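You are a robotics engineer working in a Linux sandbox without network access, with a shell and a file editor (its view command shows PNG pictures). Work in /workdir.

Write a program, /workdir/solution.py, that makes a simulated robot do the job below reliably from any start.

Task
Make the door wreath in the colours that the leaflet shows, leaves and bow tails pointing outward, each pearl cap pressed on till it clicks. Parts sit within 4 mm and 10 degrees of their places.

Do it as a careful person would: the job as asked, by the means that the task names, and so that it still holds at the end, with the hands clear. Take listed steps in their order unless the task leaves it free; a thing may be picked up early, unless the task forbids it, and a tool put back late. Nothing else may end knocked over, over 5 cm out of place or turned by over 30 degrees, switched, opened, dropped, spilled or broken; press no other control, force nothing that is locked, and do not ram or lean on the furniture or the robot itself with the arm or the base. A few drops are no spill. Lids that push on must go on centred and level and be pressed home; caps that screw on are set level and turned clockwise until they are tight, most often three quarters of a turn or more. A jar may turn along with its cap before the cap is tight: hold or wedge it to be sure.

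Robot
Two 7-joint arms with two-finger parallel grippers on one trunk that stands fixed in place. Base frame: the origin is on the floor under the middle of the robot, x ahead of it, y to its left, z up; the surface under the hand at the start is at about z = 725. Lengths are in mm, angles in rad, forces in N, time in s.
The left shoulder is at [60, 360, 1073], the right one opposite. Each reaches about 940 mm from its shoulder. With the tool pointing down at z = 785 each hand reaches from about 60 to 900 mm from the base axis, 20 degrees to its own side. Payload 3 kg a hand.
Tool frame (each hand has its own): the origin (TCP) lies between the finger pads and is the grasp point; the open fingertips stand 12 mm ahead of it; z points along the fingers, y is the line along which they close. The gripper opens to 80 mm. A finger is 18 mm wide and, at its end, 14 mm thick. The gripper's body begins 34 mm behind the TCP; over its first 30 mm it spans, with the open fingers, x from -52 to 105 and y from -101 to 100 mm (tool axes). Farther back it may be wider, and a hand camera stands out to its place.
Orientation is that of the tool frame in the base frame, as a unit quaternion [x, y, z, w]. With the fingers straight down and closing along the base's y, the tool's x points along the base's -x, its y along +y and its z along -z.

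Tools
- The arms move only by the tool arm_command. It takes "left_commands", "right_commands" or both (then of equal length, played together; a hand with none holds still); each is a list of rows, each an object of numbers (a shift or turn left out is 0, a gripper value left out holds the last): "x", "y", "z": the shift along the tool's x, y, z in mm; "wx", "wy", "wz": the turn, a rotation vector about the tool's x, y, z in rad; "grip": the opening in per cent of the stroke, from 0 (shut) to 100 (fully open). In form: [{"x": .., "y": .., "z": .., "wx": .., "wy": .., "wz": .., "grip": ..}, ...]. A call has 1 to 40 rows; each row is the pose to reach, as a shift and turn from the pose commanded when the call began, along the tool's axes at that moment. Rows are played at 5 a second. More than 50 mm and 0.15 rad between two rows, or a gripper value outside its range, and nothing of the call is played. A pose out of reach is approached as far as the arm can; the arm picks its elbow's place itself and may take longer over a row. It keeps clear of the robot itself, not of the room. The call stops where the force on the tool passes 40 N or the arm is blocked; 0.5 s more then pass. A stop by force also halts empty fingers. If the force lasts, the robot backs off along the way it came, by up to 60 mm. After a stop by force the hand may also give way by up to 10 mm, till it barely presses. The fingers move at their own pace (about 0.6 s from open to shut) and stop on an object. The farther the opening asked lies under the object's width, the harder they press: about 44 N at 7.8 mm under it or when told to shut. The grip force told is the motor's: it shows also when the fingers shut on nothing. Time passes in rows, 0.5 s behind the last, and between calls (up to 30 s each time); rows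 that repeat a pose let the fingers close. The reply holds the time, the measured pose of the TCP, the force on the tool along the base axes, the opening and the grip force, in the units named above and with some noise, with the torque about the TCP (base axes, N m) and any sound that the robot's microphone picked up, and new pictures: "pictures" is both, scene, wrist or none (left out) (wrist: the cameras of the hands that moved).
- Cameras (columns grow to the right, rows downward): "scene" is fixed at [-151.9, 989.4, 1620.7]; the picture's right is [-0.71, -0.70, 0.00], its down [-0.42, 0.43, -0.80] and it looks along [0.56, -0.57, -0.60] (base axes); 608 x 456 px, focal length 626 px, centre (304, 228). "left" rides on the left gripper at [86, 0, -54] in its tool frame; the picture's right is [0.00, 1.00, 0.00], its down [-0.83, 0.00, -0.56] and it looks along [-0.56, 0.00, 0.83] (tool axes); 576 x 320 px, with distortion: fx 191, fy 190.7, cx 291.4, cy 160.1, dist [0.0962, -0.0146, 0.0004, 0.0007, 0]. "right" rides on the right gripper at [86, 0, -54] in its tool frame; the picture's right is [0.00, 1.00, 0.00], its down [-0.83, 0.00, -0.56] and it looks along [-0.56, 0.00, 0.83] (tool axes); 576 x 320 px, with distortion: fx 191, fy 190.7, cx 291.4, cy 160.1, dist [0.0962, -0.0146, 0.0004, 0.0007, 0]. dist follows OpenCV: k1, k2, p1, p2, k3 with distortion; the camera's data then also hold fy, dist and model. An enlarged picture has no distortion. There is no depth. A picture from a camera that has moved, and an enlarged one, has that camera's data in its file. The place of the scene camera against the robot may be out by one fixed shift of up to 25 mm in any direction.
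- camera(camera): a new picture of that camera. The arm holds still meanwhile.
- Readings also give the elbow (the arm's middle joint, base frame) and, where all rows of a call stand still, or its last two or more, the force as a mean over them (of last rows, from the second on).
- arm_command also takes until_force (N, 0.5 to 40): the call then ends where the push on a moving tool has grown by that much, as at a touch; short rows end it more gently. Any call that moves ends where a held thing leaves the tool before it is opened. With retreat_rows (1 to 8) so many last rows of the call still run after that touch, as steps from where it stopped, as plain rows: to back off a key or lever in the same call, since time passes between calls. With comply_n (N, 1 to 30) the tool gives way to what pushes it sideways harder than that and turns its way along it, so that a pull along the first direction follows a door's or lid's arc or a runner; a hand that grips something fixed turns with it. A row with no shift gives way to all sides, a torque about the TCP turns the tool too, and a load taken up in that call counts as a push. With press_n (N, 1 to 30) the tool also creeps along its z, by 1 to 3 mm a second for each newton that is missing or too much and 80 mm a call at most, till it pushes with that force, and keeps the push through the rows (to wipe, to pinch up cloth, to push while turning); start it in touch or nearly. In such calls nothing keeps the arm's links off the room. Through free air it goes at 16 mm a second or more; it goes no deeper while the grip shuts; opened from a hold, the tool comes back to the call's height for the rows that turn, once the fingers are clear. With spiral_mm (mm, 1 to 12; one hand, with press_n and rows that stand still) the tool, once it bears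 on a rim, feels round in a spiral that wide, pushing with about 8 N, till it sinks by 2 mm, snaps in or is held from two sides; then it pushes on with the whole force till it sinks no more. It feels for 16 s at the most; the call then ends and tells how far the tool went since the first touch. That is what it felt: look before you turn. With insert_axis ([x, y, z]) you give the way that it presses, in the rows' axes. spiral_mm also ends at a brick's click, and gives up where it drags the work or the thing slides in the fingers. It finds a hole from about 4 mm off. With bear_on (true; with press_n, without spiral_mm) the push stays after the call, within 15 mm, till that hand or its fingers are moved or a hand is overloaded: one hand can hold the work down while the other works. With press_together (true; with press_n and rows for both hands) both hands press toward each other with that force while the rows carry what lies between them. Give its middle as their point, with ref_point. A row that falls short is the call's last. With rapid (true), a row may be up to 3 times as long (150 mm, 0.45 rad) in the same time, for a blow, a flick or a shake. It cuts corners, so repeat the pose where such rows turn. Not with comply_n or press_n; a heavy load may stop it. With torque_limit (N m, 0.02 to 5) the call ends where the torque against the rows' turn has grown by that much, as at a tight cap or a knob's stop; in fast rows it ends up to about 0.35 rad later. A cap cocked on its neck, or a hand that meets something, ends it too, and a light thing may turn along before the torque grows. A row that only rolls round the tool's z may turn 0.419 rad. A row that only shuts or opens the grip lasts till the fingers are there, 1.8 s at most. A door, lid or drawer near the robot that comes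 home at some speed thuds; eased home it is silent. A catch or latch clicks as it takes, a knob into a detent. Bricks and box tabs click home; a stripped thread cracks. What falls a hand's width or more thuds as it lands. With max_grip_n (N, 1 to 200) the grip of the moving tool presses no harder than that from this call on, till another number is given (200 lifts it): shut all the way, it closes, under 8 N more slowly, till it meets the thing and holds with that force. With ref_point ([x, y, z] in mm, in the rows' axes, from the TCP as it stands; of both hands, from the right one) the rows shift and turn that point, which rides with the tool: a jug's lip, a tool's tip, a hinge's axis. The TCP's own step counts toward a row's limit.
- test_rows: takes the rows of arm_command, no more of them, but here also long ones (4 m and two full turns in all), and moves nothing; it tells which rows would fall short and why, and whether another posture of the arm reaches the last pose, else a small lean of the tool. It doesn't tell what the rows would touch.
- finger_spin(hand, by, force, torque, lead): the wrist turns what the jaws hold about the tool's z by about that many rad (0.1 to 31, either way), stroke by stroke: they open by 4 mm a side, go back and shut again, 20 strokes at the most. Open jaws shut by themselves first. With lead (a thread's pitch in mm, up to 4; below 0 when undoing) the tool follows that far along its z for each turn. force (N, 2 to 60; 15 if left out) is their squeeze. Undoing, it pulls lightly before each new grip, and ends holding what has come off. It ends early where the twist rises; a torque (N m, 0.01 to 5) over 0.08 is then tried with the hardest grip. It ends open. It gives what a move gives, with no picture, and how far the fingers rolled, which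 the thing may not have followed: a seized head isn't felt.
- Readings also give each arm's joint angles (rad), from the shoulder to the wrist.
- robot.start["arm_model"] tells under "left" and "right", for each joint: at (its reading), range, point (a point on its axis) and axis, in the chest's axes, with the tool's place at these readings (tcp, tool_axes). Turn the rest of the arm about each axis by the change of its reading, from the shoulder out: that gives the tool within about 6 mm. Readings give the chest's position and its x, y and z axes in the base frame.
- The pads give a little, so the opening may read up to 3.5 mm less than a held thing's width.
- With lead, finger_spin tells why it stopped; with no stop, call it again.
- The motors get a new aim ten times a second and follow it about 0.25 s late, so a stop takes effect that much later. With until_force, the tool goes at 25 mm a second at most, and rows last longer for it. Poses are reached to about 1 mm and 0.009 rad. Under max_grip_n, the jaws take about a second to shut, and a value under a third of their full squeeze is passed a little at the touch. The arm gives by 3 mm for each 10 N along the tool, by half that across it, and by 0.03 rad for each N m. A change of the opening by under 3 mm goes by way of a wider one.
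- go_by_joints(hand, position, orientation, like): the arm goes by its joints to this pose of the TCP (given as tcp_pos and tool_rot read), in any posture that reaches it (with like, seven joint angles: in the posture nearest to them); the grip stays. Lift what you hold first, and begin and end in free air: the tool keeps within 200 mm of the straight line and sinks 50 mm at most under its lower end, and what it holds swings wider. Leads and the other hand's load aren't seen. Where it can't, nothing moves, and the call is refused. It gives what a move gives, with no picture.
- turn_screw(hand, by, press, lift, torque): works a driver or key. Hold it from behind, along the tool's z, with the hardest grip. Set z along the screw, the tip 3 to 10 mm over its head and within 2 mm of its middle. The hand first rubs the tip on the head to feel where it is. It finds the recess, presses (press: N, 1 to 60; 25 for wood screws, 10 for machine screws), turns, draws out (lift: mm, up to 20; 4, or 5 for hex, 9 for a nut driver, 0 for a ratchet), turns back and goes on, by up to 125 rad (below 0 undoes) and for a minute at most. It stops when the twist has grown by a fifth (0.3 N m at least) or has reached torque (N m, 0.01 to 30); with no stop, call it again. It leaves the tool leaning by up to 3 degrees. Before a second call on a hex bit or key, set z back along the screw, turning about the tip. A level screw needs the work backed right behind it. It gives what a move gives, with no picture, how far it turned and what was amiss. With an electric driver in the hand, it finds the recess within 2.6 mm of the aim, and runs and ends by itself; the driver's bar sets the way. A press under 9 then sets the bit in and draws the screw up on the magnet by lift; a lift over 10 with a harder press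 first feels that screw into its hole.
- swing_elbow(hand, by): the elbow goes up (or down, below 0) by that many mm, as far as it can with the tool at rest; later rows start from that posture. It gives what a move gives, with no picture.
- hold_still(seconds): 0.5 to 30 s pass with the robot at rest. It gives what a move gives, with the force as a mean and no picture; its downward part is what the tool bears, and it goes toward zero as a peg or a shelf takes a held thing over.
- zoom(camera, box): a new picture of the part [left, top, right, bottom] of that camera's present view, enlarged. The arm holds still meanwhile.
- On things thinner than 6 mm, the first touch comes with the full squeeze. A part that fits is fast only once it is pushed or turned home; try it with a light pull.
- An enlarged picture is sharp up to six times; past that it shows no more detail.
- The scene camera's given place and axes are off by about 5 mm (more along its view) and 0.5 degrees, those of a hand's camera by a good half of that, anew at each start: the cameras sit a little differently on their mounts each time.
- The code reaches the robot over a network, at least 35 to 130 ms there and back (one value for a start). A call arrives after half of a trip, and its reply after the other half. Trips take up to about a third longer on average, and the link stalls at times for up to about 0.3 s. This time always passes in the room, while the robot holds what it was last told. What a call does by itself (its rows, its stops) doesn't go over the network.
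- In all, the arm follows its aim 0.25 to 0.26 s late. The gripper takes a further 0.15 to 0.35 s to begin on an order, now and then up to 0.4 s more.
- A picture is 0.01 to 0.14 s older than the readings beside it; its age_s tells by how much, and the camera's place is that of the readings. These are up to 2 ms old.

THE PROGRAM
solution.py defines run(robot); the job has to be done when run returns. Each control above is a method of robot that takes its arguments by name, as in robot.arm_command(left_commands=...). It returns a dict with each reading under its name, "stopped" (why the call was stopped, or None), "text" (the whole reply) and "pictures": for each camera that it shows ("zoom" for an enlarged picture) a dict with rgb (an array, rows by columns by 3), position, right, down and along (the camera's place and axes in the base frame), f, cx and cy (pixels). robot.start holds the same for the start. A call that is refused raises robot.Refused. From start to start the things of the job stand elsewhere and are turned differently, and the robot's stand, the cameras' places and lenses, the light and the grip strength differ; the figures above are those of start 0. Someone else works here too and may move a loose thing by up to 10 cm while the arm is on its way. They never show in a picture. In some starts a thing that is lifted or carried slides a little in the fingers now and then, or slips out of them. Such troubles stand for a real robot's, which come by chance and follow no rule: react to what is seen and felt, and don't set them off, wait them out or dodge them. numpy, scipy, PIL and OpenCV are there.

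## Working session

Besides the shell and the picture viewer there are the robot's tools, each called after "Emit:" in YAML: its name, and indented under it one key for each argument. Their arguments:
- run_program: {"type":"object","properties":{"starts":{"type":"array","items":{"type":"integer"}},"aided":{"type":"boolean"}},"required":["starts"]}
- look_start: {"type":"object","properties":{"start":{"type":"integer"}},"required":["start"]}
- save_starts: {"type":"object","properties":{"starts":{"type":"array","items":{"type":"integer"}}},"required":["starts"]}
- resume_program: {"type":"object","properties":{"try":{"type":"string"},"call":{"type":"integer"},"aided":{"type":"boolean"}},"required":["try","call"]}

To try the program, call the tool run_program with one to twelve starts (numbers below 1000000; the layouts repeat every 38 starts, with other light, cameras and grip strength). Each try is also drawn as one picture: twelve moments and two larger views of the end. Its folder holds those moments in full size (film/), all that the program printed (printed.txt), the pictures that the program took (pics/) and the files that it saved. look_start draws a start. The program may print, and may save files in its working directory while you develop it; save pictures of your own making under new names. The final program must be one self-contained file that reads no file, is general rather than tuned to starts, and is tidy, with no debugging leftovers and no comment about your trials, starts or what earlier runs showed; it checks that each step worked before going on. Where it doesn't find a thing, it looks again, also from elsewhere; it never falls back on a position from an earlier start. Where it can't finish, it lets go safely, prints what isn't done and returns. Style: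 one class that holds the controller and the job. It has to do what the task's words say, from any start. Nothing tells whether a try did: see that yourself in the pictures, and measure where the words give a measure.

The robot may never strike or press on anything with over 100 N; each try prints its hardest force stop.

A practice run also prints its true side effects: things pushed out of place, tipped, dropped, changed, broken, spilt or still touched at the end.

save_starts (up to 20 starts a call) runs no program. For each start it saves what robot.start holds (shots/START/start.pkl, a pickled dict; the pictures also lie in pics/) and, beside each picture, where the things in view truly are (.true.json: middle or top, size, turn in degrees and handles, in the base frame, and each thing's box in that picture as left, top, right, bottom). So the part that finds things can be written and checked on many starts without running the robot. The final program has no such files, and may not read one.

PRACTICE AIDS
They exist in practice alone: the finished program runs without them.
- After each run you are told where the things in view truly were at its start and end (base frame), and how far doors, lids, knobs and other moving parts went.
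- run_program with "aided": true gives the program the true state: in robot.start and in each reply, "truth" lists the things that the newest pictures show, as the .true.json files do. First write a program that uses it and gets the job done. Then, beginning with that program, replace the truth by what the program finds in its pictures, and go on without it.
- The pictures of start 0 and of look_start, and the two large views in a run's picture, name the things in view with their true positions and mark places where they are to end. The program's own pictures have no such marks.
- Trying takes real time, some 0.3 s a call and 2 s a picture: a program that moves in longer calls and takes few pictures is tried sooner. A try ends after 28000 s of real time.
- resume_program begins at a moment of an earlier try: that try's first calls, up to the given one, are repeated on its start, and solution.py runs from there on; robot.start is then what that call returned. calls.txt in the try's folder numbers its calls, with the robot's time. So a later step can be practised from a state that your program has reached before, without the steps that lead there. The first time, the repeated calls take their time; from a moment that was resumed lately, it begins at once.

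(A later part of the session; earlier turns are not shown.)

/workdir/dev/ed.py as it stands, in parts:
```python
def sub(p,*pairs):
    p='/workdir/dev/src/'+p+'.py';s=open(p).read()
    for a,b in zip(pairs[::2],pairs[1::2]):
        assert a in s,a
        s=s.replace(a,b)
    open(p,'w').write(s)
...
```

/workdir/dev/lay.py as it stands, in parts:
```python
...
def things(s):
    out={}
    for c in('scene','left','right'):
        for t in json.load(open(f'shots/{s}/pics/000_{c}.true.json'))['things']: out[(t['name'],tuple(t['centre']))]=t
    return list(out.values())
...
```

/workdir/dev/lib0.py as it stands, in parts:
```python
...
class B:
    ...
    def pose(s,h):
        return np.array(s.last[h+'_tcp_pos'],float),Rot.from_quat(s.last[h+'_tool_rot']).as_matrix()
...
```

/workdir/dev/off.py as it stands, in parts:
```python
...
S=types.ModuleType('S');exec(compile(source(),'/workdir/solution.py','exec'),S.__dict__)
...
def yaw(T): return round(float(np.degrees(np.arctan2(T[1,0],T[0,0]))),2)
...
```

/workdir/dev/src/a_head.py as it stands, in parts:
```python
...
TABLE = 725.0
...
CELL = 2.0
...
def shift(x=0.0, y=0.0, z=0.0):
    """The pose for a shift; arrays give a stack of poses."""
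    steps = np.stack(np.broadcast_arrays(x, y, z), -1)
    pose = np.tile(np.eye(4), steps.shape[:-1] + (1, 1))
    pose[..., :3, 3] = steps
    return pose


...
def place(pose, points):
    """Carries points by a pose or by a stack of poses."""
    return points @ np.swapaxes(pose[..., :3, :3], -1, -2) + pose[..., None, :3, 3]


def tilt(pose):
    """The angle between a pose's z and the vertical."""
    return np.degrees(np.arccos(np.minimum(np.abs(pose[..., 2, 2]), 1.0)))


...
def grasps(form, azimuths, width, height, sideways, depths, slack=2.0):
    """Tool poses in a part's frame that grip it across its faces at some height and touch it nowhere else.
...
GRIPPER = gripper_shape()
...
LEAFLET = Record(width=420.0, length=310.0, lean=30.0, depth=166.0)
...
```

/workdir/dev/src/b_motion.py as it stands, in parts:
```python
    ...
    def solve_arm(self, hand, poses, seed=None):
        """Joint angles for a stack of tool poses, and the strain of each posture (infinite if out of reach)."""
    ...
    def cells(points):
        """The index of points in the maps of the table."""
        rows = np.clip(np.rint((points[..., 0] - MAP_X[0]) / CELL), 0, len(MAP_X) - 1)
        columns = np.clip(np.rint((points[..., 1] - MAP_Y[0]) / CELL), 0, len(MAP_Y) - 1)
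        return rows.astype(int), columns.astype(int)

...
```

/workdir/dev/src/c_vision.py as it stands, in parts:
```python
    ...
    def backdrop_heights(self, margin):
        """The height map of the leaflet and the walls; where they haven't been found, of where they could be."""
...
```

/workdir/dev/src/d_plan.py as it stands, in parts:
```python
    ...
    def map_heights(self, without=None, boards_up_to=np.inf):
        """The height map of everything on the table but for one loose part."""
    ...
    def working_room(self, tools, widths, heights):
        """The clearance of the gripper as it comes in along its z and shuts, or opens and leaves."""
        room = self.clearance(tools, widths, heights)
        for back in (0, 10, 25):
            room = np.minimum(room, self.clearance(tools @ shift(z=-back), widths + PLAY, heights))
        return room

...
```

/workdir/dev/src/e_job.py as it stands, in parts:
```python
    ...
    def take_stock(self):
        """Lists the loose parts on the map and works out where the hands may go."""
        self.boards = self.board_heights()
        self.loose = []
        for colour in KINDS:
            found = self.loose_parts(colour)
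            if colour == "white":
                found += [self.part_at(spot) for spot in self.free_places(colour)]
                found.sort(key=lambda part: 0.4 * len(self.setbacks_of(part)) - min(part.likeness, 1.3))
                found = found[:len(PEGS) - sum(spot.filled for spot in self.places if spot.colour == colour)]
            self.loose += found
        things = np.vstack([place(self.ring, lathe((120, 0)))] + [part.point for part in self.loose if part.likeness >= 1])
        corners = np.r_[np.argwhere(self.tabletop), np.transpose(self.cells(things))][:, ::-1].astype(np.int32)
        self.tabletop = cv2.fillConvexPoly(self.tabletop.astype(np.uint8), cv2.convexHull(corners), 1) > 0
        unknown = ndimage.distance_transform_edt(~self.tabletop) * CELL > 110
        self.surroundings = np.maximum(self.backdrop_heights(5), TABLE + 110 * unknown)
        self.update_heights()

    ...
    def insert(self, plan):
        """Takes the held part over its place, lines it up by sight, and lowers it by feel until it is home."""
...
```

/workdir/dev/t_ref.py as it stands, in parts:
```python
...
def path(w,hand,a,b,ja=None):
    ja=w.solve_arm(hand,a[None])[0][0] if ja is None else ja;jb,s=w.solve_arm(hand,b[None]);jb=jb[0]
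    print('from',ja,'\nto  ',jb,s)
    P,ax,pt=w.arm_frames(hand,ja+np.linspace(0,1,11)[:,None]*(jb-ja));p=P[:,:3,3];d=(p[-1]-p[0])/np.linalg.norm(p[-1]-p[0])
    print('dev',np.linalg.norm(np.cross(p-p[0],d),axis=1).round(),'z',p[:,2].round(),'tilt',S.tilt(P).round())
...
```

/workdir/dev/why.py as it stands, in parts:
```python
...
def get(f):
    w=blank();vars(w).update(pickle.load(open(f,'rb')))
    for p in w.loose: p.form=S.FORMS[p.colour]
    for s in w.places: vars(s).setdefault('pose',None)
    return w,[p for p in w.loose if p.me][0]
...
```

```bash
cd /workdir && cat dev/trace.py dev/sm.py dev/tr.sh dev/build.py dev/why.py dev/t_22.py; cat dev/mock.py
```

```text
# ---- development trace ----
import pickle, time, os, sys, traceback
np.set_printoptions(suppress=True, precision=1, linewidth=220)
_T = open('trace.txt', 'w'); _S = Record(n=0, truth=[], k=0, t0=time.process_time(), rng=np.random.default_rng(), inject=0.15); os.makedirs('fits', exist_ok=True)
def _t(*a): print(*a, file=_T, flush=True)
def _p(T): return '%s y%.0f t%.0f' % (T[:3, 3], np.degrees(np.arctan2(T[1, 0], T[0, 0])), np.degrees(np.arccos(np.clip(T[2, 2], -1, 1))))
def _d(a, b): o = offset(a, b); return np.r_[o[:3], np.degrees(o[3:])]
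def _wrap(name):
    def deco(f):
        old = getattr(WreathMaker, name); setattr(WreathMaker, name, lambda self, *a, **k: f(old, self, *a, **k))
    return deco
class _Robot:
    def __init__(self, robot): self._r = robot; self.start = robot.start; self.Refused = robot.Refused
    def __getattr__(self, name):
        def f(**k):
            _S.n += 1; w = _S.w
            try: r = getattr(self._r, name)(**k)
            except Exception as e: _t('  #%d' % _S.n, name, 'REFUSED', e); raise
            if 'truth' in r and r['truth']: _S.truth = r['truth']
            h = k.get('hand') or ('left' if 'left_commands' in k else 'right' if 'right_commands' in k else None)
            heard = [l for l in r['text'].splitlines() if 'heard' in l]
            who = [f.name for f in traceback.extract_stack() if f.name not in ('<lambda>', '_', 'call', 'f')][-2:]
            if who[0] == 'push' and not h: h = _S.h
            _S.h = h
            if name == 'arm_command' or r['stopped'] or heard or (h and w.holds(h)):
                if h: _t('  #%d' % _S.n, '/'.join(who), h[0], np.array(r[h + '_tcp_pos']), 'F', np.array(r[h + '_contact_force']), 'w', r[h + '_grip_width'], r['stopped'] or '', *heard)
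                else: _t('  #%d' % _S.n, name, *heard)
            if 'press_n' in k: _t('     dt %.1f' % (r['clock'] - w.readings['clock']), [l for l in r['text'].splitlines() if not l.startswith(('left_', 'right_', 'clock', 'chest', 'heard'))])
            return r
        return f
@_wrap('__init__')
def _(old, self, robot): _S.w = self; old(self, _Robot(robot))
def _overlay(self, views, bodies, pose, tag, screens=()):
    ims = []
    for v in views[-3:]:
        im = v.rgb.copy(); e = self.edges(v, moved(pose, bodies), 1.5, screens)
        for p, f, g in zip(self.project(v, e.points)[0], e.found, e.gaps): cv2.circle(im, tuple(int(round(x)) for x in p), 1, (0, 255, 255) if f and abs(g) < .7 else (255, 0, 255), -1)
        ims.append(im)
    _S.k += 1; cv2.imwrite('fits/%03d_%s.jpg' % (_S.k, tag), np.hstack(ims)[:, :, ::-1])
def _dump(self, views, **k):
    vs = [Record(**{**{a: b for a, b in vars(v).items() if a not in ('scores', 'rgb', 'hidden')}, 'png': cv2.imencode('.png', v.rgb)[1], 'hid': np.packbits(v.hidden)}) for v in views]
    pickle.dump({**dict(views=vs, wb=self.white_balance, me=self.mount_errors, ring=self.ring, places=self.places, truth=_S.truth), **k}, open('fits/%03d.pkl' % _S.k, 'wb'))
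def _truth(colour, pose):
    pts = FORMS[colour].corners; mid = place(pose, ((pts.min(0) + pts.max(0)) / 2)[None])[0]
    ts = sorted([t for t in _S.truth if np.linalg.norm(mid - t['centre']) < 15 and KINDS[colour] in t['name']], key=lambda t: np.linalg.norm(mid - t['centre']))
    return ' truth-fit %s y%s t%s' % (ts[0]['centre'] - mid, ts[0]['yaw'], ts[0]['tilt']) if ts else ''
@_wrap('align')
def _(old, self, views, bodies, pose, spread, reach=5.0, screens=()):
    r = old(self, views, bodies, pose, spread, reach, screens); who = sys._getframe(2).f_code.co_name
    if who not in ('fit_part', 'fit_pearl', '<listcomp>'):
        _overlay(self, views, bodies, r.pose, who, screens); _dump(self, views, bodies=bodies, pose=pose, spread=spread, reach=reach, screens=screens)
        _t('  fit', _S.k, who, 'q%.2f' % r.share, _d(pose, r.pose), _truth(bodies[0][1], r.pose @ self.held.pose if who == 'measure_held' else r.pose) if who != 'follow_ring' else '')
    return r
@_wrap('measure_held')
def _(old, self):
    old(self)
    if _S.inject and getattr(self.held, 'tested', 0) == 0 and _S.rng.random() < _S.inject:
        a = _S.rng.uniform(0, 6.28); d = _S.rng.uniform(2, 3.5) * np.array([np.cos(a), np.sin(a)]); self.held.pose = shift(*d) @ self.held.pose; _t('  INJECT', d)
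    self.held.tested = 1
@_wrap('fit_part')
def _(old, self, views, colour, point):
    r = old(self, views, colour, point); _overlay(self, views, self.bodies(colour), shift(*point) if r is None else r.pose, 'locate'); _dump(self, views, colour=colour, point=point)
    _t('  fit', _S.k, 'locate', colour, point, 'q%.2f' % (r.share if r else 0), *(() if r is None else (_p(r.pose), 'low %.1f' % place(r.pose, FORMS[colour].corners)[:, 2].min(), _truth(colour, r.pose))))
    return r
@_wrap('plan')
def _(old, self, part, places):
    r = old(self, part, places)
    if r is None or r.place is None or r.cost > 3: pickle.dump({k: v for k, v in vars(self).items() if k in ('ring', 'places', 'boards', 'surroundings', 'tabletop', 'leaflet', 'wall', 'setbacks')} | dict(loose=[Record(**{a: b for a, b in vars(p).items() if a not in ('views', 'form')}, me=p is part) for p in self.loose]), open('fits/%03d_plan.pkl' % _S.k, 'wb'))
    _t('PLAN', '#%d' % _S.n, part.colour, 'NONE' if r is None else '%s to %s cost %.1f w %.0f tilt %.0f/%.0f grasp %s target %s' % (r.hand, r.place.step if r.place else 'RELAY', r.cost, r.width, tilt(part.pose @ r.grasp), tilt(r.target @ r.grasp), _p(r.grasp), _p(r.target)))
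    return r
@_wrap('take_stock')
def _(old, self):
    old(self); _t('STOCK #%d' % _S.n, _p(self.ring), 'leaflet', _p(self.leaflet), 'wall', None if self.wall is None else _p(self.wall), [sum(p.colour == c for p in self.loose) for c in KINDS], *[self.mount_errors[h] * [1, 1, 1, 57, 57, 57] for h in HANDS])
    _S.k += 1; _dump(self, self.overviews, leaflet=self.leaflet, wall=self.wall)
    im = np.repeat(np.clip((self.map_heights() - TABLE) * 5, 0, 255).astype(np.uint8)[..., None], 3, 2); cv2.imwrite('fits/%03d_map.png' % _S.k, im[::-1, ::-1])
@_wrap('attempt')
def _(old, self, name, *actions):
    def act():
        try:
            for action in actions: action()
        except Exception as e: _t('TROUBLE #%d' % _S.n, name + ':', e, [f.name for f in traceback.extract_tb(e.__traceback__) if f.name not in ('<lambda>', '_', 'act', 'f')]); raise
    r = old(self, name, act); _t('-- #%d' % _S.n, name, r, 'clock %.0f cpu %.0f' % (self.readings['clock'], time.process_time() - _S.t0)); return r
import sys,re,glob
def summary(d):
    out=[];cur='';notable=False
    for l in open(d+'/trace.txt'):
        l=l.rstrip()
        if l.startswith('STOCK'): cur+=' SURVEY'
        elif l.startswith('PLAN'):
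            m=re.match(r'PLAN (#\d+) (\w+) (\w)\w+ to (\S+) cost (\S+) w (\d+) tilt (\S+)',l)
            cur+=' %s %s%s'%m.group(1,3,4)+(' c%s t%s'%m.group(5,7) if float(m[5])>2 else '') if m else ' NONE'
        elif l.startswith('  fit'):
            m=re.match(r'  fit (\d+) (\w+).* q(\d\.\d\d)',l);k={'locate':'L','pick':'P','measure_held':'H','follow_ring':'R','pose_in_place':'C'}.get(m[2],m[2])
            v=re.search(r'q\d\.\d\d \[([^\]]*)\]',l);big=v and k in'HRC' and max(abs(float(x)) for x in v[1].split()[:3])
            if float(m[3])<.6 or big and big>2.5: cur+=' %s%s:%s'%(k,m[1],m[3][1:])+('/%.1f'%big if big and big>2.5 else '')
        elif 'INJECT' in l: cur+=' INJ'
        elif 'insert/swing' in l: cur+=' i'
        elif 'insert/push' in l: cur+='p'+('*' if 'snap' in l else '')
        elif 'click_pearl/push' in l: cur+=' CLICK'+('*' if 'snap' in l else '')
        elif 'make_room/set_op' in l: cur+=' PULL'
        elif l.startswith('TROUBLE'): cur+=' !'+re.sub(r' [a-z ]+:','',l[8:].split(' [')[0],count=1)[:70]
        elif 'heard' in l: cur+='*' if 'snap' in l else ' <%s>'%l.split('heard')[-1][2:22]
        elif l.startswith('--'):
            m=re.match(r'-- #\d+ (\w+) .*(True|False)',l);out.append(m[1][:3]+cur);cur='';last=l
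    return out,last
if __name__=='__main__':
    for a in sys.argv[1:]:
        for d in sorted(glob.glob('/workdir/runs/'+a.replace('/','_start')+('' if '/' in a else '_*'))):
            out,last=summary(d);plain=[l for l in out if re.fullmatch(r'(\w{3} #\d+ [lr]-?\d (i|ip\*|i\*)|get SURVEY SURVEY|che|cle)',l)]
            print(d[14:],len(plain),'plain;',last[3:]);print(' | '.join(l for l in out if l not in plain))
#!/bin/bash
# tr.sh run from to  (call numbers)
sed -e 's/stopped in row \([0-9]*\) ([a-z ]*): the force on the tool changed.*/STOP\1/' -e 's/; the commanded pose.*//' -e 's/  */ /g' -e 's/\[ /[/g' -e 's/ \]/]/g' /workdir/runs/${1/\//_start}/trace.txt | awk -v a=$2 -v b=$3 '{ if (match($0,/#[0-9]+/)) n=substr($0,RSTART+1,RLENGTH-1)+0; if (n>=a && n<=b) print }' | cut -c1-${4:-190}
import sys
def source(): return ''.join(open(f'/workdir/dev/src/{n}.py').read()+('\n' if n[0] in 'bcd' else '') for n in('a_head','a_init','b_motion','c_vision','d_plan','e_job'))
if __name__=='__main__':
    s=source()
    if len(sys.argv)>1: s+=open('/workdir/dev/trace.py').read()
    open('/workdir/solution.py','w').write(s);compile(s,'s','exec');print(len(s.splitlines()),'lines')
import sys;sys.path.insert(0,'/workdir/dev')
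from off import *
def get(f):
    w=blank();vars(w).update(pickle.load(open(f,'rb')))
    for p in w.loose: p.form=S.FORMS[p.colour]
    for s in w.places: vars(s).setdefault('pose',None)
    return w,[p for p in w.loose if p.me][0]
def why(w,p,more=0):
    H=w.map_heights(p);print(p.colour,p.point,'tilt',np.degrees(np.arccos(p.pose[2,2])).round(),'yaw',yaw(p.pose),'setbacks',len(w.setbacks_of(p)))
    for hand in S.HANDS:
      for name,o in[('std',p.form.grasps)]+[('rough%d'%k,w.rough_grasps(p,hand,k)) for k in(0,-20,20,-40,40)]:
        idx=np.flatnonzero((p.pose@o.poses)[:,2,2]<-.45);tools=p.pose@o.poses[idx]
        room=w.working_room(tools,o.widths[idx],w.map_heights(p,p.cloud[:,2].min()));j,s=w.solve_arm(hand,tools);ok=np.isfinite(s)
        pk=w.plan_picks(p,hand,o,H);r=len(pk.costs) and w.plan_relay(p,pk,H);q=len(pk.costs) and name=='std' and w.free_places(p.colour) and w.plan_seating(p,pk,w.free_places(p.colour),H)
        print(hand,name,len(idx),'clear',(room>0).sum(),'reach',ok.sum(),'both',(ok&(room>0)).sum(),'bestroom',np.sort(room[ok])[::-1][:4],'picks',np.sort(pk.costs)[:3],'relay',r and round(r.cost,1),'seat',q and round(q.cost,1))
        if more:
            for i in np.flatnonzero(ok)[np.argsort(-room[ok])[:more]]: print('    tilt %.0f yaw %.0f room %.1f'%(S.tilt(tools[i]),yaw(tools[i]),room[i]),tools[i,:3,3],tools[i,:3,2])
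    im=np.repeat(np.clip((w.map_heights()-725)*5,0,255).astype(np.uint8)[...,None],3,2);cv2.imwrite('/workdir/dev/m1.png',im[::-1,::-1])
if __name__=='__main__': why(*get(sys.argv[1]),int(sys.argv[2]) if len(sys.argv)>2 else 0)
import sys;sys.path.insert(0,'dev')
import mock
from mock import *
old=S.WreathMaker.free_part
def fp(self,part,places):
    pickle.dump({k: v for k, v in vars(self).items() if k in ('ring', 'places', 'boards', 'surroundings', 'tabletop', 'leaflet', 'wall', 'setbacks')} | dict(loose=[R(**{a: b for a, b in vars(p).items() if a not in ('views', 'form')}, me=p is part) for p in self.loose]), open('/tmp/22_plan.pkl', 'wb'));sys.exit()
S.WreathMaker.free_part=fp
run(22,sources()[22])
"""kinematic dry run of the whole job: real maps, oracle vision"""
import sys;sys.path.insert(0,'/workdir/dev')
from off import *
from lay import things
import re,collections,traceback
R=S.Record;COL={'leaf':'green','ribb':'red','pear':'white','pink':'pink','yell':'yellow','purp':'purple'}
def sources():
    src={}
    for f in FILES: src[int(f.split('start')[1][:-8])]=f
    for d in sorted(glob.glob('runs/01[2-9]_*')+glob.glob('runs/0[2-9]*')):
        maps=sorted(glob.glob(d+'/fits/00[12]_map.png'))
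        if maps: src[int(d.split('start')[1])%38]=maps[-1].replace('_map.png','.pkl')
    return src
class Bot:
    class Refused(Exception): pass
    def __init__(s,start): s.start=start;s.n=0;s.r=dict(start);s.r['text']='';s.r['stopped']=None;s.legs=0
    def put(s,h,j):
        P=s.w.arm_frames(h,j[None])[0][0];s.r[h+'_joint angles']=j;s.r[h+'_tcp_pos']=P[:3,3];s.r[h+'_tool_rot']=S.Rotation.from_matrix(P[:3,:3]).as_quat();s.r[h+'_contact_force']=[0,0,0]
    def go_by_joints(s,hand,position,orientation,like):
        s.legs+=1;j=np.array(like);P=s.w.arm_frames(hand,j[None])[0][0]
        if np.linalg.norm(P[:3,3]-position)>1: print('   unreachable',hand,np.round(position),j);raise s.Refused('x')
        s.put(hand,j);return s.r
    def arm_command(s,**k):
        h='left' if 'left_commands' in k else 'right';row=k[h+'_commands'][-1]
        if 'grip' in row: s.r[h+'_grip_width']=row['grip']*.8 or s.width
        elif row:
            P=s.w.tool(h)@S.twist([row[a] for a in('x','y','z','wx','wy','wz')]);j,st=s.w.solve_arm(h,P[None],s.w.joints(h));s.put(h,j[0])
            if np.linalg.norm(s.r[h+'_tcp_pos']-P[:3,3])>3: print('   short %.0f'%np.linalg.norm(s.r[h+'_tcp_pos']-P[:3,3]),[f.name for f in traceback.extract_stack()][-5:-3])
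        s.r['text']='heard: snap' if 'press_n' in k else '';return s.r
    def hold_still(s,**k): return s.r
def run(n,f):
    bot=Bot(pickle.load(open(f'shots/{n}/start.pkl','rb')));w=bot.w=S.WreathMaker(bot);out=[]
    w.wide_view=lambda h:None;w.close_view=lambda *a:R(tool=w.tool(a[0]))
    if f:
        if f.endswith('log.pkl'): o,_=load(f)
        else: o,d=restore(f);o.overviews=d['views'];o.draw_layers();o.find_backdrop()
    class Stop(Exception): pass
    def draw():
        if not f: raise Stop
        w.layers=o.layers;w.fit_leaflet=lambda:setattr(w,"leaflet",o.leaflet)
    w.balance_colours=lambda:None;w.draw_layers=draw;w.calibrate=lambda v:1;w.follow_ring=lambda *a:None;w.measure_held=lambda:None;w.blossom_order=lambda v:['pink','yellow','purple']
    w.align=lambda views,bodies,pose,*a:R(pose=pose,share=1);T=things(n);moved={}
    def fit(views,c,point):
        for q in moved.get(c,[]):
            if np.linalg.norm(S.place(q,S.FORMS[c].middle[None])[0]-point)<5: return R(pose=q,share=1)
        t=min([t for t in T if COL.get(t['name'][:4])==c]+[dict(centre=[0,0,0])],key=lambda t:np.linalg.norm(point-t['centre']))
        if np.linalg.norm(point-t['centre'])>25: t=dict(centre=np.r_[point[:2],w.boards[w.cells(point)].clip(0,733)+9],yaw=0)
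        form=S.FORMS[c];Q=S.turn('z',t['yaw']+{'red':180,'green':0}.get(c,30))@form.rest;pts=form.corners;mid=(pts.min(0)+pts.max(0))/2
        return R(pose=S.shift(*(t['centre']-S.place(Q,mid[None])[0]))@Q,share=1)
    w.fit_part=fit
    def wrap(name,g): old=getattr(w,name);setattr(w,name,lambda *a,**k:g(old,*a,**k))
    def pick(old,part,plan):
        bot.width=plan.width-.8;(plan.place is None or plan.cost>2.5) and out.append('%s:%s%s(%.1f)'%(part.colour[0],plan.hand[0],plan.place.step if plan.place else 'R',plan.cost));old(part,plan)
    def lay(old): h=w.held;moved.setdefault(h.part.colour,[]).append(w.tool(h.hand)@h.pose);old()
    def route(old,*a):
        r=old(*a)
        if r[1]>0 and sys._getframe(2).f_code.co_name=='travel': out.append('risk%.1f@%s%s'%(r[1],sys._getframe(3).f_code.co_name,w.arm_frames(a[0],a[1][None])[0][0,:3,3].round()))
        return r
    def stock(old):
        keep=w.loose;old()
        if w.places: w.loose=keep;w.update_heights()
    wrap('pick',pick);wrap('lay_down',lay);wrap('route',route);wrap('take_stock',stock);t0=time.time()
    try: w.make_wreath()
    except Stop:
        for k in range(2):
            try: w.survey()
            except Stop: pass
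    print(n,'legs',bot.legs,'%.0fs'%(time.time()-t0),' '.join(out),flush=True)
if __name__=='__main__':
    src=sources()
    for n in map(int,sys.argv[1:]): run(n,src.get(n))
```

```bash
cd /workdir && cat dev/off.py; ls -la /tmp/22_plan.pkl; OMP_NUM_THREADS=1 python dev/why.py /tmp/22_plan.pkl 2 2>&1 | cut -c1-200
```

```text
import sys,pickle,glob,time,types
import numpy as np,cv2
sys.path.insert(0,'/workdir/dev')
from build import source
np.set_printoptions(suppress=True,precision=2,linewidth=200)
S=types.ModuleType('S');exec(compile(source(),'/workdir/solution.py','exec'),S.__dict__)
START=pickle.load(open('/workdir/shots/0/start.pkl','rb'))
def blank(): return S.WreathMaker(types.SimpleNamespace(start=START))
def load(f):
    L=pickle.load(open(f,'rb'));w=blank()
    for v in L: v.hidden=w.cover(v)
    w.overviews=[v for v in L if v.tag=='survey'];w.balance_colours();w.ring,w.mount_errors=pickle.load(open(f[:-7]+'cal.pkl','rb'));w.draw_layers();w.find_backdrop()
    return w,L
def show(w,v,bodies,reach=1.5):
    im=v.rgb.copy();e=w.edges(v,bodies,reach)
    for p,f,g in zip(w.project(v,e.points)[0],e.found,e.gaps): cv2.circle(im,tuple(int(round(x)) for x in p),1,(0,255,255) if f and abs(g)<.7 else (255,0,255),-1)
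    return im
def save(ims,cols,name='dev/m1.png',k=1):
    ims=[cv2.resize(i,(int(576*k),int(320*k)),interpolation=cv2.INTER_AREA) if k else i for i in ims]
    while len(ims)%cols: ims.append(ims[0]*0)
    cv2.imwrite(name,np.vstack([np.hstack(ims[i:i+cols]) for i in range(0,len(ims),cols)])[:,:,::-1])
def yaw(T): return round(float(np.degrees(np.arctan2(T[1,0],T[0,0]))),2)
FILES=sorted(glob.glob('runs/01[01]_*/log.pkl'))
def restore(f):
    d=pickle.load(open(f,'rb'));w=blank()
    for v in d['views']:
        v.rgb=cv2.imdecode(v.png,-1);v.hidden=np.unpackbits(v.hid)[:v.rgb.shape[0]*v.rgb.shape[1]].reshape(v.rgb.shape[:2])>0;v.scores={}
    w.white_balance,w.mount_errors,w.ring=d['wb'],d['me'],d['ring']
    return w,d
-rw-r--r-- 1 agent agent 7053120 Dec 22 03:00 /tmp/22_plan.pkl
white [869.89 360.74 733.  ] tilt 0.0 yaw 30.0 setbacks 1
left std 2484 clear 1 reach 759 both 0 bestroom [ -8.96 -10.39 -12.96 -13.62] picks [] relay 0 seat 0
    tilt 40 yaw -30 room -9.0 [862.1  365.24 743.22] [ 0.56 -0.32 -0.77]
    tilt 40 yaw 150 room -10.4 [862.1  365.24 743.22] [ 0.56 -0.32 -0.77]
left rough0 1036 clear 0 reach 880 both 0 bestroom [-13.4  -31.28 -37.9  -38.6 ] picks [] relay 0 seat 0
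    tilt 30 yaw 140 room -13.4 [865.31 364.61 741.89] [ 0.38 -0.32 -0.87]
    tilt 37 yaw 150 room -31.3 [863.63 364.33 742.  ] [ 0.52 -0.3  -0.8 ]
left rough-20 688 clear 0 reach 568 both 0 bestroom [-12.92 -31.07 -34.94 -38.25] picks [] relay 0 seat 0
    tilt 45 yaw 167 room -12.9 [872.74 363.3  748.74] [ 0.54 -0.45 -0.71]
    tilt 45 yaw 177 room -31.1 [872.27 363.84 748.72] [ 0.61 -0.35 -0.71]
left rough20 682 clear 0 reach 583 both 0 bestroom [ -9.05  -9.46 -11.73 -12.89] picks [] relay 0 seat 0
    tilt 37 yaw 96 room -9.0 [867.66 357.44 748.51] [ 0.3  -0.52 -0.8 ]
    tilt 37 yaw 106 room -9.5 [868.35 357.14 748.53] [ 0.39 -0.46 -0.8 ]
left rough-40 426 clear 0 reach 341 both 0 bestroom [-34.5  -39.   -42.41 -44.91] picks [] relay 0 seat 0
    tilt 45 yaw -170 room -34.5 [872.23 366.95 745.41] [ 0.54 -0.45 -0.71]
    tilt 45 yaw -170 room -39.0 [876.55 366.78 747.84] [ 0.54 -0.45 -0.71]
left rough40 418 clear 0 reach 347 both 0 bestroom [-4.98 -7.94 -7.97 -9.52] picks [] relay 0 seat 0
    tilt 30 yaw -104 room -5.0 [865.4  353.89 743.96] [ 0.25 -0.43 -0.87]
    tilt 37 yaw -106 room -7.9 [864.48 354.62 744.28] [ 0.3  -0.52 -0.8 ]
right std 2484 clear 1 reach 0 both 0 bestroom [] picks [] relay 0 seat 0
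right rough0 1024 clear 0 reach 0 both 0 bestroom [] picks [] relay 0 seat 0
right rough-20 688 clear 0 reach 0 both 0 bestroom [] picks [] relay 0 seat 0
right rough20 670 clear 0 reach 0 both 0 bestroom [] picks [] relay 0 seat 0
right rough-40 438 clear 0 reach 0 both 0 bestroom [] picks [] relay 0 seat 0
right rough40 428 clear 0 reach 0 both 0 bestroom [] picks [] relay 0 seat 0
```

View /workdir/shots/22/pics/000_scene.png

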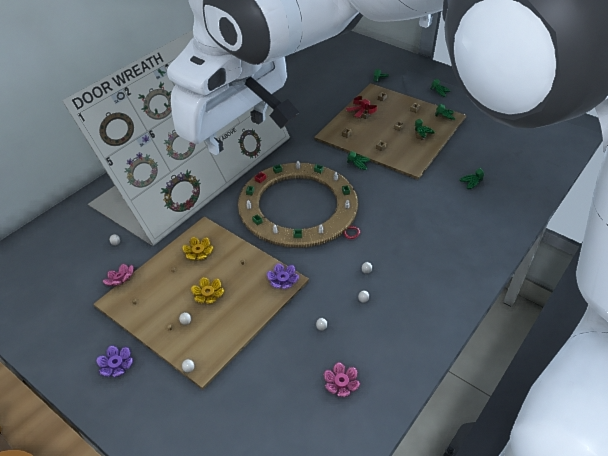

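```bash
cd /workdir && cat > dev/t_22b.py <<'E'
import sys;sys.path.insert(0,'dev')
from why import *
w,p=get('/tmp/22_plan.pkl')
print('leaflet',w.leaflet[:3,3],yaw(w.leaflet),'pearl in leaflet',S.place(np.linalg.inv(w.leaflet),p.point[None]))
H=w.map_heights(p,p.cloud[:,2].min())
o=S.grasps(p.form, range(0,360,10),18.4,7.5,(-4,0,4),(1.5,4.5,-2))
tools=p.pose@o.poses;idx=np.flatnonzero(tools[:,2,2]<-.45);tools=tools[idx]
room=w.working_room(tools,o.widths[idx],H);k=np.argsort(-room)[:1500];j,s=w.solve_arm('left',tools[k]);ok=np.isfinite(s)
print(len(idx),(room>0).sum(),(room[k][ok]>0).sum())
for i in k[ok][:12]:
    best=(99,)
    for back,wd in((0,18.4),(0,30.4),(10,30.4),(25,30.4)):
        pts=S.place(tools[i]@S.shift(z=-back),S.GRIPPER.points+wd*S.GRIPPER.travel);r=pts[:,2]-H[w.cells(pts)]-S.GRIPPER.margins;a=r.argmin()
        best=min(best,(r[a],back,tuple(S.GRIPPER.points[a].round()),tuple(S.place(np.linalg.inv(w.leaflet),pts[a][None])[0].round())))
    print('tilt %.0f yaw %.0f'%(S.tilt(tools[i]),yaw(tools[i])),tools[i,:3,2],np.round(best[0],1),best[1],np.array(best[2]),np.array(best[3]))
print('clear but unreachable')
for i in k[~ok][:8]:
    print('tilt %.0f yaw %.0f'%(S.tilt(tools[i]),yaw(tools[i])),tools[i,:3,2],room[i].round(1))
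E
OMP_NUM_THREADS=1 python dev/t_22b.py
```

```text
leaflet [806.78 111.79 725.  ] 0.76 pearl in leaflet [[ 66.41 248.09   8.  ]]
7452 5 4
tilt 45 yaw -40 [ 0.54 -0.45 -0.71] 4.7 0 [-9.  0. 12.] [ 53. 240.   6.]
tilt 45 yaw -40 [ 0.54 -0.45 -0.71] 2.2 0 [-9.  0. 12.] [ 54. 238.   3.]
tilt 45 yaw -40 [ 0.54 -0.45 -0.71] 1.8 0 [-9.  0. 12.] [ 50. 242.   3.]
tilt 50 yaw -40 [ 0.59 -0.49 -0.64] 0.1 0 [-52. -20. -41.] [ 24. 311.   6.]
tilt 40 yaw -40 [ 0.49 -0.41 -0.77] -0.0 0 [-9.  0. 12.] [ 48. 244.   1.]
tilt 45 yaw -40 [ 0.54 -0.45 -0.71] -0.6 0 [-9.  0. 12.] [ 52. 240.   0.]
tilt 45 yaw -40 [ 0.54 -0.45 -0.71] -1.0 0 [-9.  0. 12.] [ 48. 244.   0.]
tilt 50 yaw -40 [ 0.59 -0.49 -0.64] -2.2 0 [-52. -20. -41.] [ 26. 309.   4.]
tilt 45 yaw -40 [ 0.54 -0.45 -0.71] -2.8 0 [-9.  0. 12.] [ 54. 239.  -2.]
tilt 50 yaw -40 [ 0.59 -0.49 -0.64] -3.0 0 [-52. -20. -41.] [ 22. 313.   3.]
tilt 35 yaw 140 [ 0.44 -0.37 -0.82] -3.3 0 [ 90. -14. -46.] [-27. 310.   3.]
tilt 45 yaw -40 [ 0.54 -0.45 -0.71] -3.5 0 [-9.  0. 12.] [ 50. 242.  -2.]
clear but unreachable
tilt 50 yaw -30 [ 0.66 -0.38 -0.64] 0.1
tilt 45 yaw -30 [ 0.61 -0.35 -0.71] -2.9
tilt 50 yaw -30 [ 0.66 -0.38 -0.64] -3.0
tilt 45 yaw -30 [ 0.61 -0.35 -0.71] -3.6
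tilt 45 yaw -30 [ 0.61 -0.35 -0.71] -4.2
tilt 50 yaw -30 [ 0.66 -0.38 -0.64] -6.0
tilt 50 yaw -30 [ 0.66 -0.38 -0.64] -7.7
tilt 40 yaw -30 [ 0.56 -0.32 -0.77] -8.1
```

```bash
cd /workdir && cat >> dev/t_22b.py <<'E'
print('--- by side margin')
for m in (7,6,5,4,3):
    S.LEAFLET.width=420-2*(7-m);w.surroundings=w.backdrop_heights(5);H=w.map_heights(p,p.cloud[:,2].min())
    room=w.working_room(tools,o.widths[idx],H);k=np.flatnonzero(room>0);j,s=w.solve_arm('left',tools[k]);ok=np.isfinite(s)
    print(m,len(k),ok.sum(),sorted({(int(S.tilt(tools[i]).round()),int(yaw(tools[i]))) for i in k[ok]}))
S.LEAFLET.width=420;w.surroundings=w.backdrop_heights(5);H=w.map_heights(p,p.cloud[:,2].min())
for t,y in((35,-40),(40,-40),(35,-50),(40,-50),(45,-50),(40,-30),(40,140),(30,140),(30,-60),(30,-70),(40,-60)):
  for i in [i for i in range(len(tools)) if abs(S.tilt(tools[i])-t)<1 and abs(yaw(tools[i])-y)<1 and tools[i,0,2]>0][:9:4]:
    best=(99,)
    for back,wd in((0,18.4),(0,30.4),(10,30.4),(25,30.4)):
        pts=S.place(tools[i]@S.shift(z=-back),S.GRIPPER.points+wd*S.GRIPPER.travel);r=pts[:,2]-H[w.cells(pts)]-S.GRIPPER.margins;a=r.argmin()
        best=min(best,(r[a],back,tuple(S.GRIPPER.points[a].round()),tuple(S.place(np.linalg.inv(w.leaflet),pts[a][None])[0].round())))
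    print(t,y,np.round(best[0],1),best[1],np.array(best[2]),np.array(best[3]),w.solve_arm('left',tools[i][None])[1])
E
OMP_NUM_THREADS=1 python dev/t_22b.py | sed -n '/---/,$p'
```

```text
--- by side margin
7 45 39 [(25, 110), (25, 120), (25, 130), (30, 110), (30, 120), (30, 130), (35, 110), (35, 120), (35, 130), (45, -70), (45, -60), (45, -50), (45, -40), (50, -70), (50, -60), (50, -50), (50, -40)]
6 45 39 [(25, 110), (25, 120), (25, 130), (30, 110), (30, 120), (30, 130), (35, 110), (35, 120), (35, 130), (45, -70), (45, -60), (45, -50), (45, -40), (50, -70), (50, -60), (50, -50), (50, -40)]
5 58 51 [(20, 110), (25, 110), (25, 120), (25, 130), (30, 110), (30, 120), (30, 130), (35, 110), (35, 120), (35, 130), (40, -40), (45, -70), (45, -60), (45, -50), (45, -40), (50, -70), (50, -60), (50, -50), (50, -40)]
4 58 51 [(20, 110), (25, 110), (25, 120), (25, 130), (30, 110), (30, 120), (30, 130), (35, 110), (35, 120), (35, 130), (40, -40), (45, -70), (45, -60), (45, -50), (45, -40), (50, -70), (50, -60), (50, -50), (50, -40)]
3 70 62 [(20, 110), (20, 120), (20, 130), (25, 110), (25, 120), (25, 130), (30, 110), (30, 120), (30, 130), (30, 140), (35, 110), (35, 120), (35, 130), (40, -50), (40, -40), (45, -70), (45, -60), (45, -50), (45, -40), (50, -70), (50, -60), (50, -50), (50, -40)]
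35 -40 -64.1 0 [ 90.  14. -46.] [ 86. 213. 103.] [0.07]
35 -40 -73.8 0 [100.   0. -57.] [100. 219. 118.] [0.08]
35 -40 -66.2 0 [100.   0. -57.] [100. 219. 125.] [0.08]
40 -40 -35.9 0 [100.  14. -57.] [ 80. 218. 121.] [0.06]
40 -40 -57.4 0 [ 90.  14. -46.] [ 83. 215. 106.] [0.05]
40 -40 -46.4 0 [ 90.  14. -46.] [ 83. 216. 114.] [0.06]
35 -50 -59.8 0 [100.   0. -57.] [ 92. 217. 118.] [0.03]
35 -50 -78.2 0 [ 90.   0. -46.] [ 94. 215. 103.] [0.04]
35 -50 -70.6 0 [ 90.   0. -46.] [ 93. 215. 111.] [0.03]
40 -50 -40.4 0 [ 90.  14. -46.] [ 74. 216. 106.] [0.05]
40 -50 -47.0 0 [ 90.  14. -46.] [ 77. 212. 106.] [0.05]
40 -50 -36.0 0 [ 90.  14. -46.] [ 77. 213. 114.] [0.05]
45 -50 -3.5 0 [-9.  0. 12.] [ 49. 245.  -2.] [0.06]
45 -50 -2.8 0 [-9.  0. 12.] [ 52. 241.  -2.] [0.06]
45 -50 4.7 0 [-9.  0. 12.] [ 51. 243.   6.] [0.06]
40 -30 -14.3 0 [ 21.  50. -34.] [ 27. 213.  53.] [inf]
40 -30 -107.1 0 [ 9. 14. 12.] [ 59. 218.  10.] [inf]
40 -30 -96.0 0 [ 9. 14. 12.] [ 58. 218.  18.] [0.95]
40 140 -10.5 0 [ 90. -14. -46.] [-20. 304.  -4.] [0.05]
40 140 -15.4 0 [ 90. -14. -46.] [-21. 305.  -9.] [0.05]
40 140 -13.0 0 [ 90. -14. -46.] [-26. 310.  -7.] [0.05]
30 140 -97.2 0 [ -9. -14.  12.] [ 56. 218.  13.] [0.02]
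30 140 -19.7 0 [-21. -50. -34.] [ 32. 212.  54.] [0.02]
30 140 -5.7 0 [-21. -50. -34.] [ 27. 216.  58.] [0.02]
30 -60 -95.6 0 [ 90. -14. -46.] [101. 215.  99.] [0.04]
30 -60 -99.5 0 [ 90. -14. -46.] [104. 210.  99.] [0.05]
30 -60 -91.9 0 [ 90. -14. -46.] [104. 210. 106.] [0.04]
30 -70 -81.6 0 [ 90. -14. -46.] [ 95. 209.  99.] [0.28]
30 -70 -85.5 0 [ 90. -14. -46.] [ 96. 204.  99.] [0.34]
30 -70 -77.9 0 [ 90. -14. -46.] [ 97. 204. 106.] [0.26]
40 -60 -30.0 0 [ 90.  14. -46.] [ 69. 215. 106.] [0.06]
40 -60 -57.4 0 [ 90.   0. -46.] [ 83. 218. 106.] [0.06]
40 -60 -25.6 0 [ 90.  14. -46.] [ 71. 212. 114.] [0.05]
```

```bash
cd /workdir && cat > dev/t_22c.py <<'E'
import sys;sys.path.insert(0,'dev')
from why import *
w,p=get('/tmp/22_plan.pkl')
print([(q.colour,q.point.round(),round(float(q.likeness),2)) for q in w.loose])
im=np.repeat(np.clip((w.map_heights()-725)*2,0,255).astype(np.uint8)[...,None],3,2);im[w.tabletop,1]+=40;cv2.imwrite('/workdir/dev/m1.png',im[::-1,::-1])
E
OMP_NUM_THREADS=1 python dev/t_22c.py
```

```text
[('red', array([ 735., -265.,  737.]), 1.0), ('white', array([560., 466., 737.]), 1.57), ('white', array([870., 361., 733.]), 1.24)]
```

View /workdir/dev/m1.png

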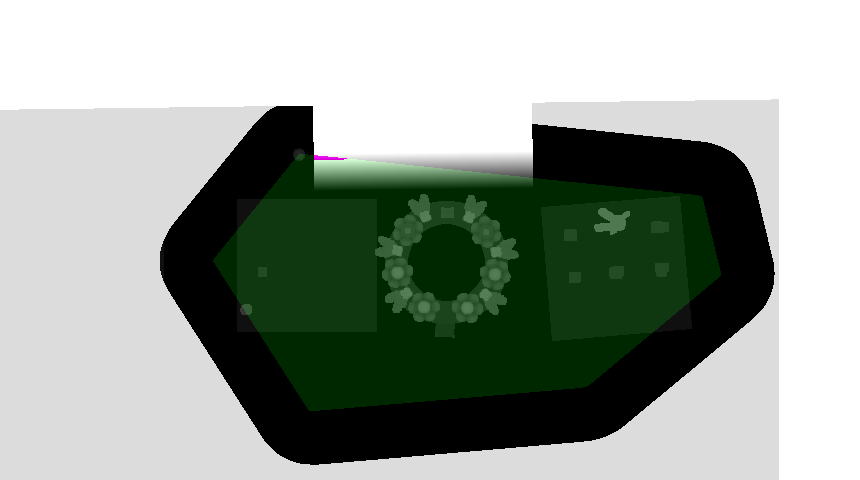

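```bash
cd /workdir && cat dev/lay.py | head -30; python - <<'E'
import sys,json,glob,numpy as np
sys.path.insert(0,'dev')
from lay import things
import collections
c=collections.Counter()
for n in range(38):
    T=things(n)
    for t in T: c[t['name'].rstrip(' 0123456789')]+=1
print(c)
E
```

```text
import json,numpy as np,glob
def things(s):
    out={}
    for c in('scene','left','right'):
        for t in json.load(open(f'shots/{s}/pics/000_{c}.true.json'))['things']: out[(t['name'],tuple(t['centre']))]=t
    return list(out.values())
if __name__=='__main__':
  for s in range(38):
    T=things(s);r=[t for t in T if t['name']=='wreath ring'][0];a=np.radians(r['yaw']-90)
    c=np.array(r['centre'][:2])+13.5*np.array([np.cos(a),np.sin(a)])
    F=np.array([c+100*np.array([np.cos(a+k*2*np.pi/14),np.sin(a+k*2*np.pi/14)]) for k in range(-6,7)])
    dl=np.hypot(*(F-[60,360]).T);dr=np.hypot(*(F-[60,-360]).T)
    far=[f"{t['name'][:3]}{min(np.hypot(t['centre'][0]-60,abs(t['centre'][1])-360),999):.0f}" for t in T if t is not r and np.hypot(t['centre'][0]-60,abs(t['centre'][1])-360)>790]
    odd=[f"{t['name'][:3]}/{t['tilt']}" for t in T if not(t['tilt']==0 or t['name'][0]=='l' and 20<t['tilt']<26)]
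    print(s,len(T),c.round(),r['yaw'],'pegL',dl[::2].max().round(),'sockR',np.sort(dr[1::2])[-3:].round(),'bowR',dr[6].round(),'sockL',dl[1::2].max().round(),' '.join(far),'|',' '.join(odd))
Counter({'leaf sprig': 228, 'pink blossom': 76, 'yellow blossom': 76, 'purple blossom': 76, 'pearl cap': 76, 'wreath ring': 38, 'ribbon bow': 38})
```

```bash
cd /workdir && python - <<'E'
import cv2,numpy as np
ims=[cv2.resize(cv2.imread(f'shots/{n}/pics/000_scene.png'),(304,228),interpolation=cv2.INTER_AREA) for n in (2,4,6,8,12,15,16,17,18,21,24,26,28,29,31,36)]
cv2.imwrite('dev/m1.png',np.vstack([np.hstack(ims[i:i+4]) for i in range(0,16,4)]))
E
```

```text
(no output)
```

View /workdir/dev/m1.png

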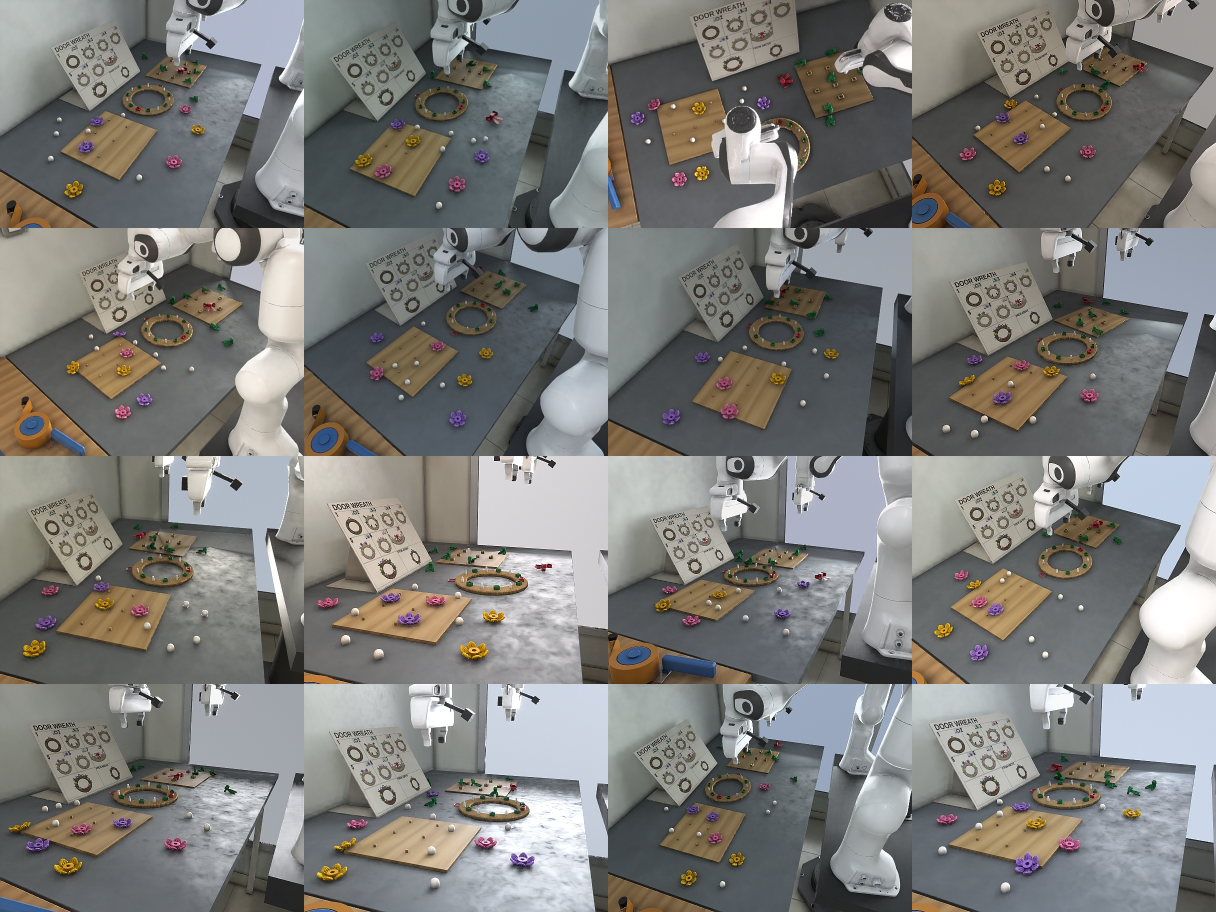

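```bash
cd /workdir && cat dev/ed.py && python - <<'E'
import sys;sys.path.insert(0,'dev')
from ed import *
sub('e_job','''        unknown = ndimage.distance_transform_edt(~self.tabletop) * CELL > 110
        self.surroundings = np.maximum(self.backdrop_heights(5), TABLE + 110 * unknown)
''','''        unknown = np.clip(ndimage.distance_transform_edt(~self.tabletop) * CELL - 110, 0, 110)
        self.surroundings = np.maximum(self.backdrop_heights(5), TABLE + unknown)
''')
E
(OMP_NUM_THREADS=1 python dev/mock.py 22 0 1 3 5 7 9 11 13 > /tmp/ma.txt 2>&1 &) ; OMP_NUM_THREADS=1 python dev/mock.py 14 19 20 23 27 30 33 34 35 > /tmp/mb.txt 2>&1; sleep 20; cat /tmp/ma.txt /tmp/mb.txt | cut -c1-250
```

```text
def sub(p,*pairs):
    p='/workdir/dev/src/'+p+'.py';s=open(p).read()
    for a,b in zip(pairs[::2],pairs[1::2]):
        assert a in s,a
        s=s.replace(a,b)
    open(p,'w').write(s)
def between(p,a,b,new):
    p='/workdir/dev/src/'+p+'.py';s=open(p).read();i=s.index(a);j=s.index(b,i) if b else len(s)
    open(p,'w').write(s[:i]+new+s[j:])
The wreath is done.
22 legs 156 39s w:l2(3.5)
The wreath is done.
0 legs 144 35s 
The wreath is done.
1 legs 140 32s g:r1(4.8)
The wreath is done.
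3 legs 159 42s g:r3(4.5) g:rR(3.2)
The wreath is done.
5 legs 141 34s 
The wreath is done.
7 legs 138 31s g:r-1(3.4) g:r-5(3.2)
The wreath is done.
9 legs 141 36s g:rR(3.3)
The wreath is done.
11 legs 145 35s 
The wreath is done.
13 legs 151 40s g:rR(7.5)
The wreath is done.
14 legs 139 36s g:r1(4.8)
The wreath is done.
19 legs 134 35s g:r-5(3.6) y:l4(4.5)
The wreath is done.
20 legs 147 37s g:rR(6.1)
The wreath is done.
23 legs 133 31s g:r-5(3.5) g:r-3(3.6) p:l2(2.9)
The wreath is done.
27 legs 155 43s g:rR(3.1) r:rR(7.1)
The wreath is done.
30 legs 144 36s g:rR(7.0)
The wreath is done.
33 legs 154 41s p:lR(6.9)
The wreath is done.
34 legs 143 33s g:r-3(3.4)
The wreath is done.
35 legs 149 43s g:rR(6.3) g:rR(2.9)
```

```bash
cd /workdir && python - <<'E'
s=open('dev/sm.py').read()
s=s.replace("'pose_in_place':'C'","'check_place':'C'").replace("""        elif 'insert/swing' in l: cur+=' i'\n""","")
s=s.replace("            v=re.search(r'q","            if k=='H' and not cur.endswith(' i') and not re.search(r' H\\d+:\\S+$',cur): cur+=' i'\n            v=re.search(r'q")
open('dev/sm.py','w').write(s)
s=open('dev/trace.py').read()
s=s.replace('inject=0.15','inject=0.08')
open('dev/trace.py','w').write(s)
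E
python dev/build.py dev; grep -n "pose_in_place" dev/trace.py dev/*.py
```

```text
1652 lines
dev/e2.py:347:    def pose_in_place(self, view, spot):
dev/e2.py:428:            pose = self.pose_in_place(view, plan.place)
dev/e2.py:443:                    pose = self.pose_in_place(view, spot)
```

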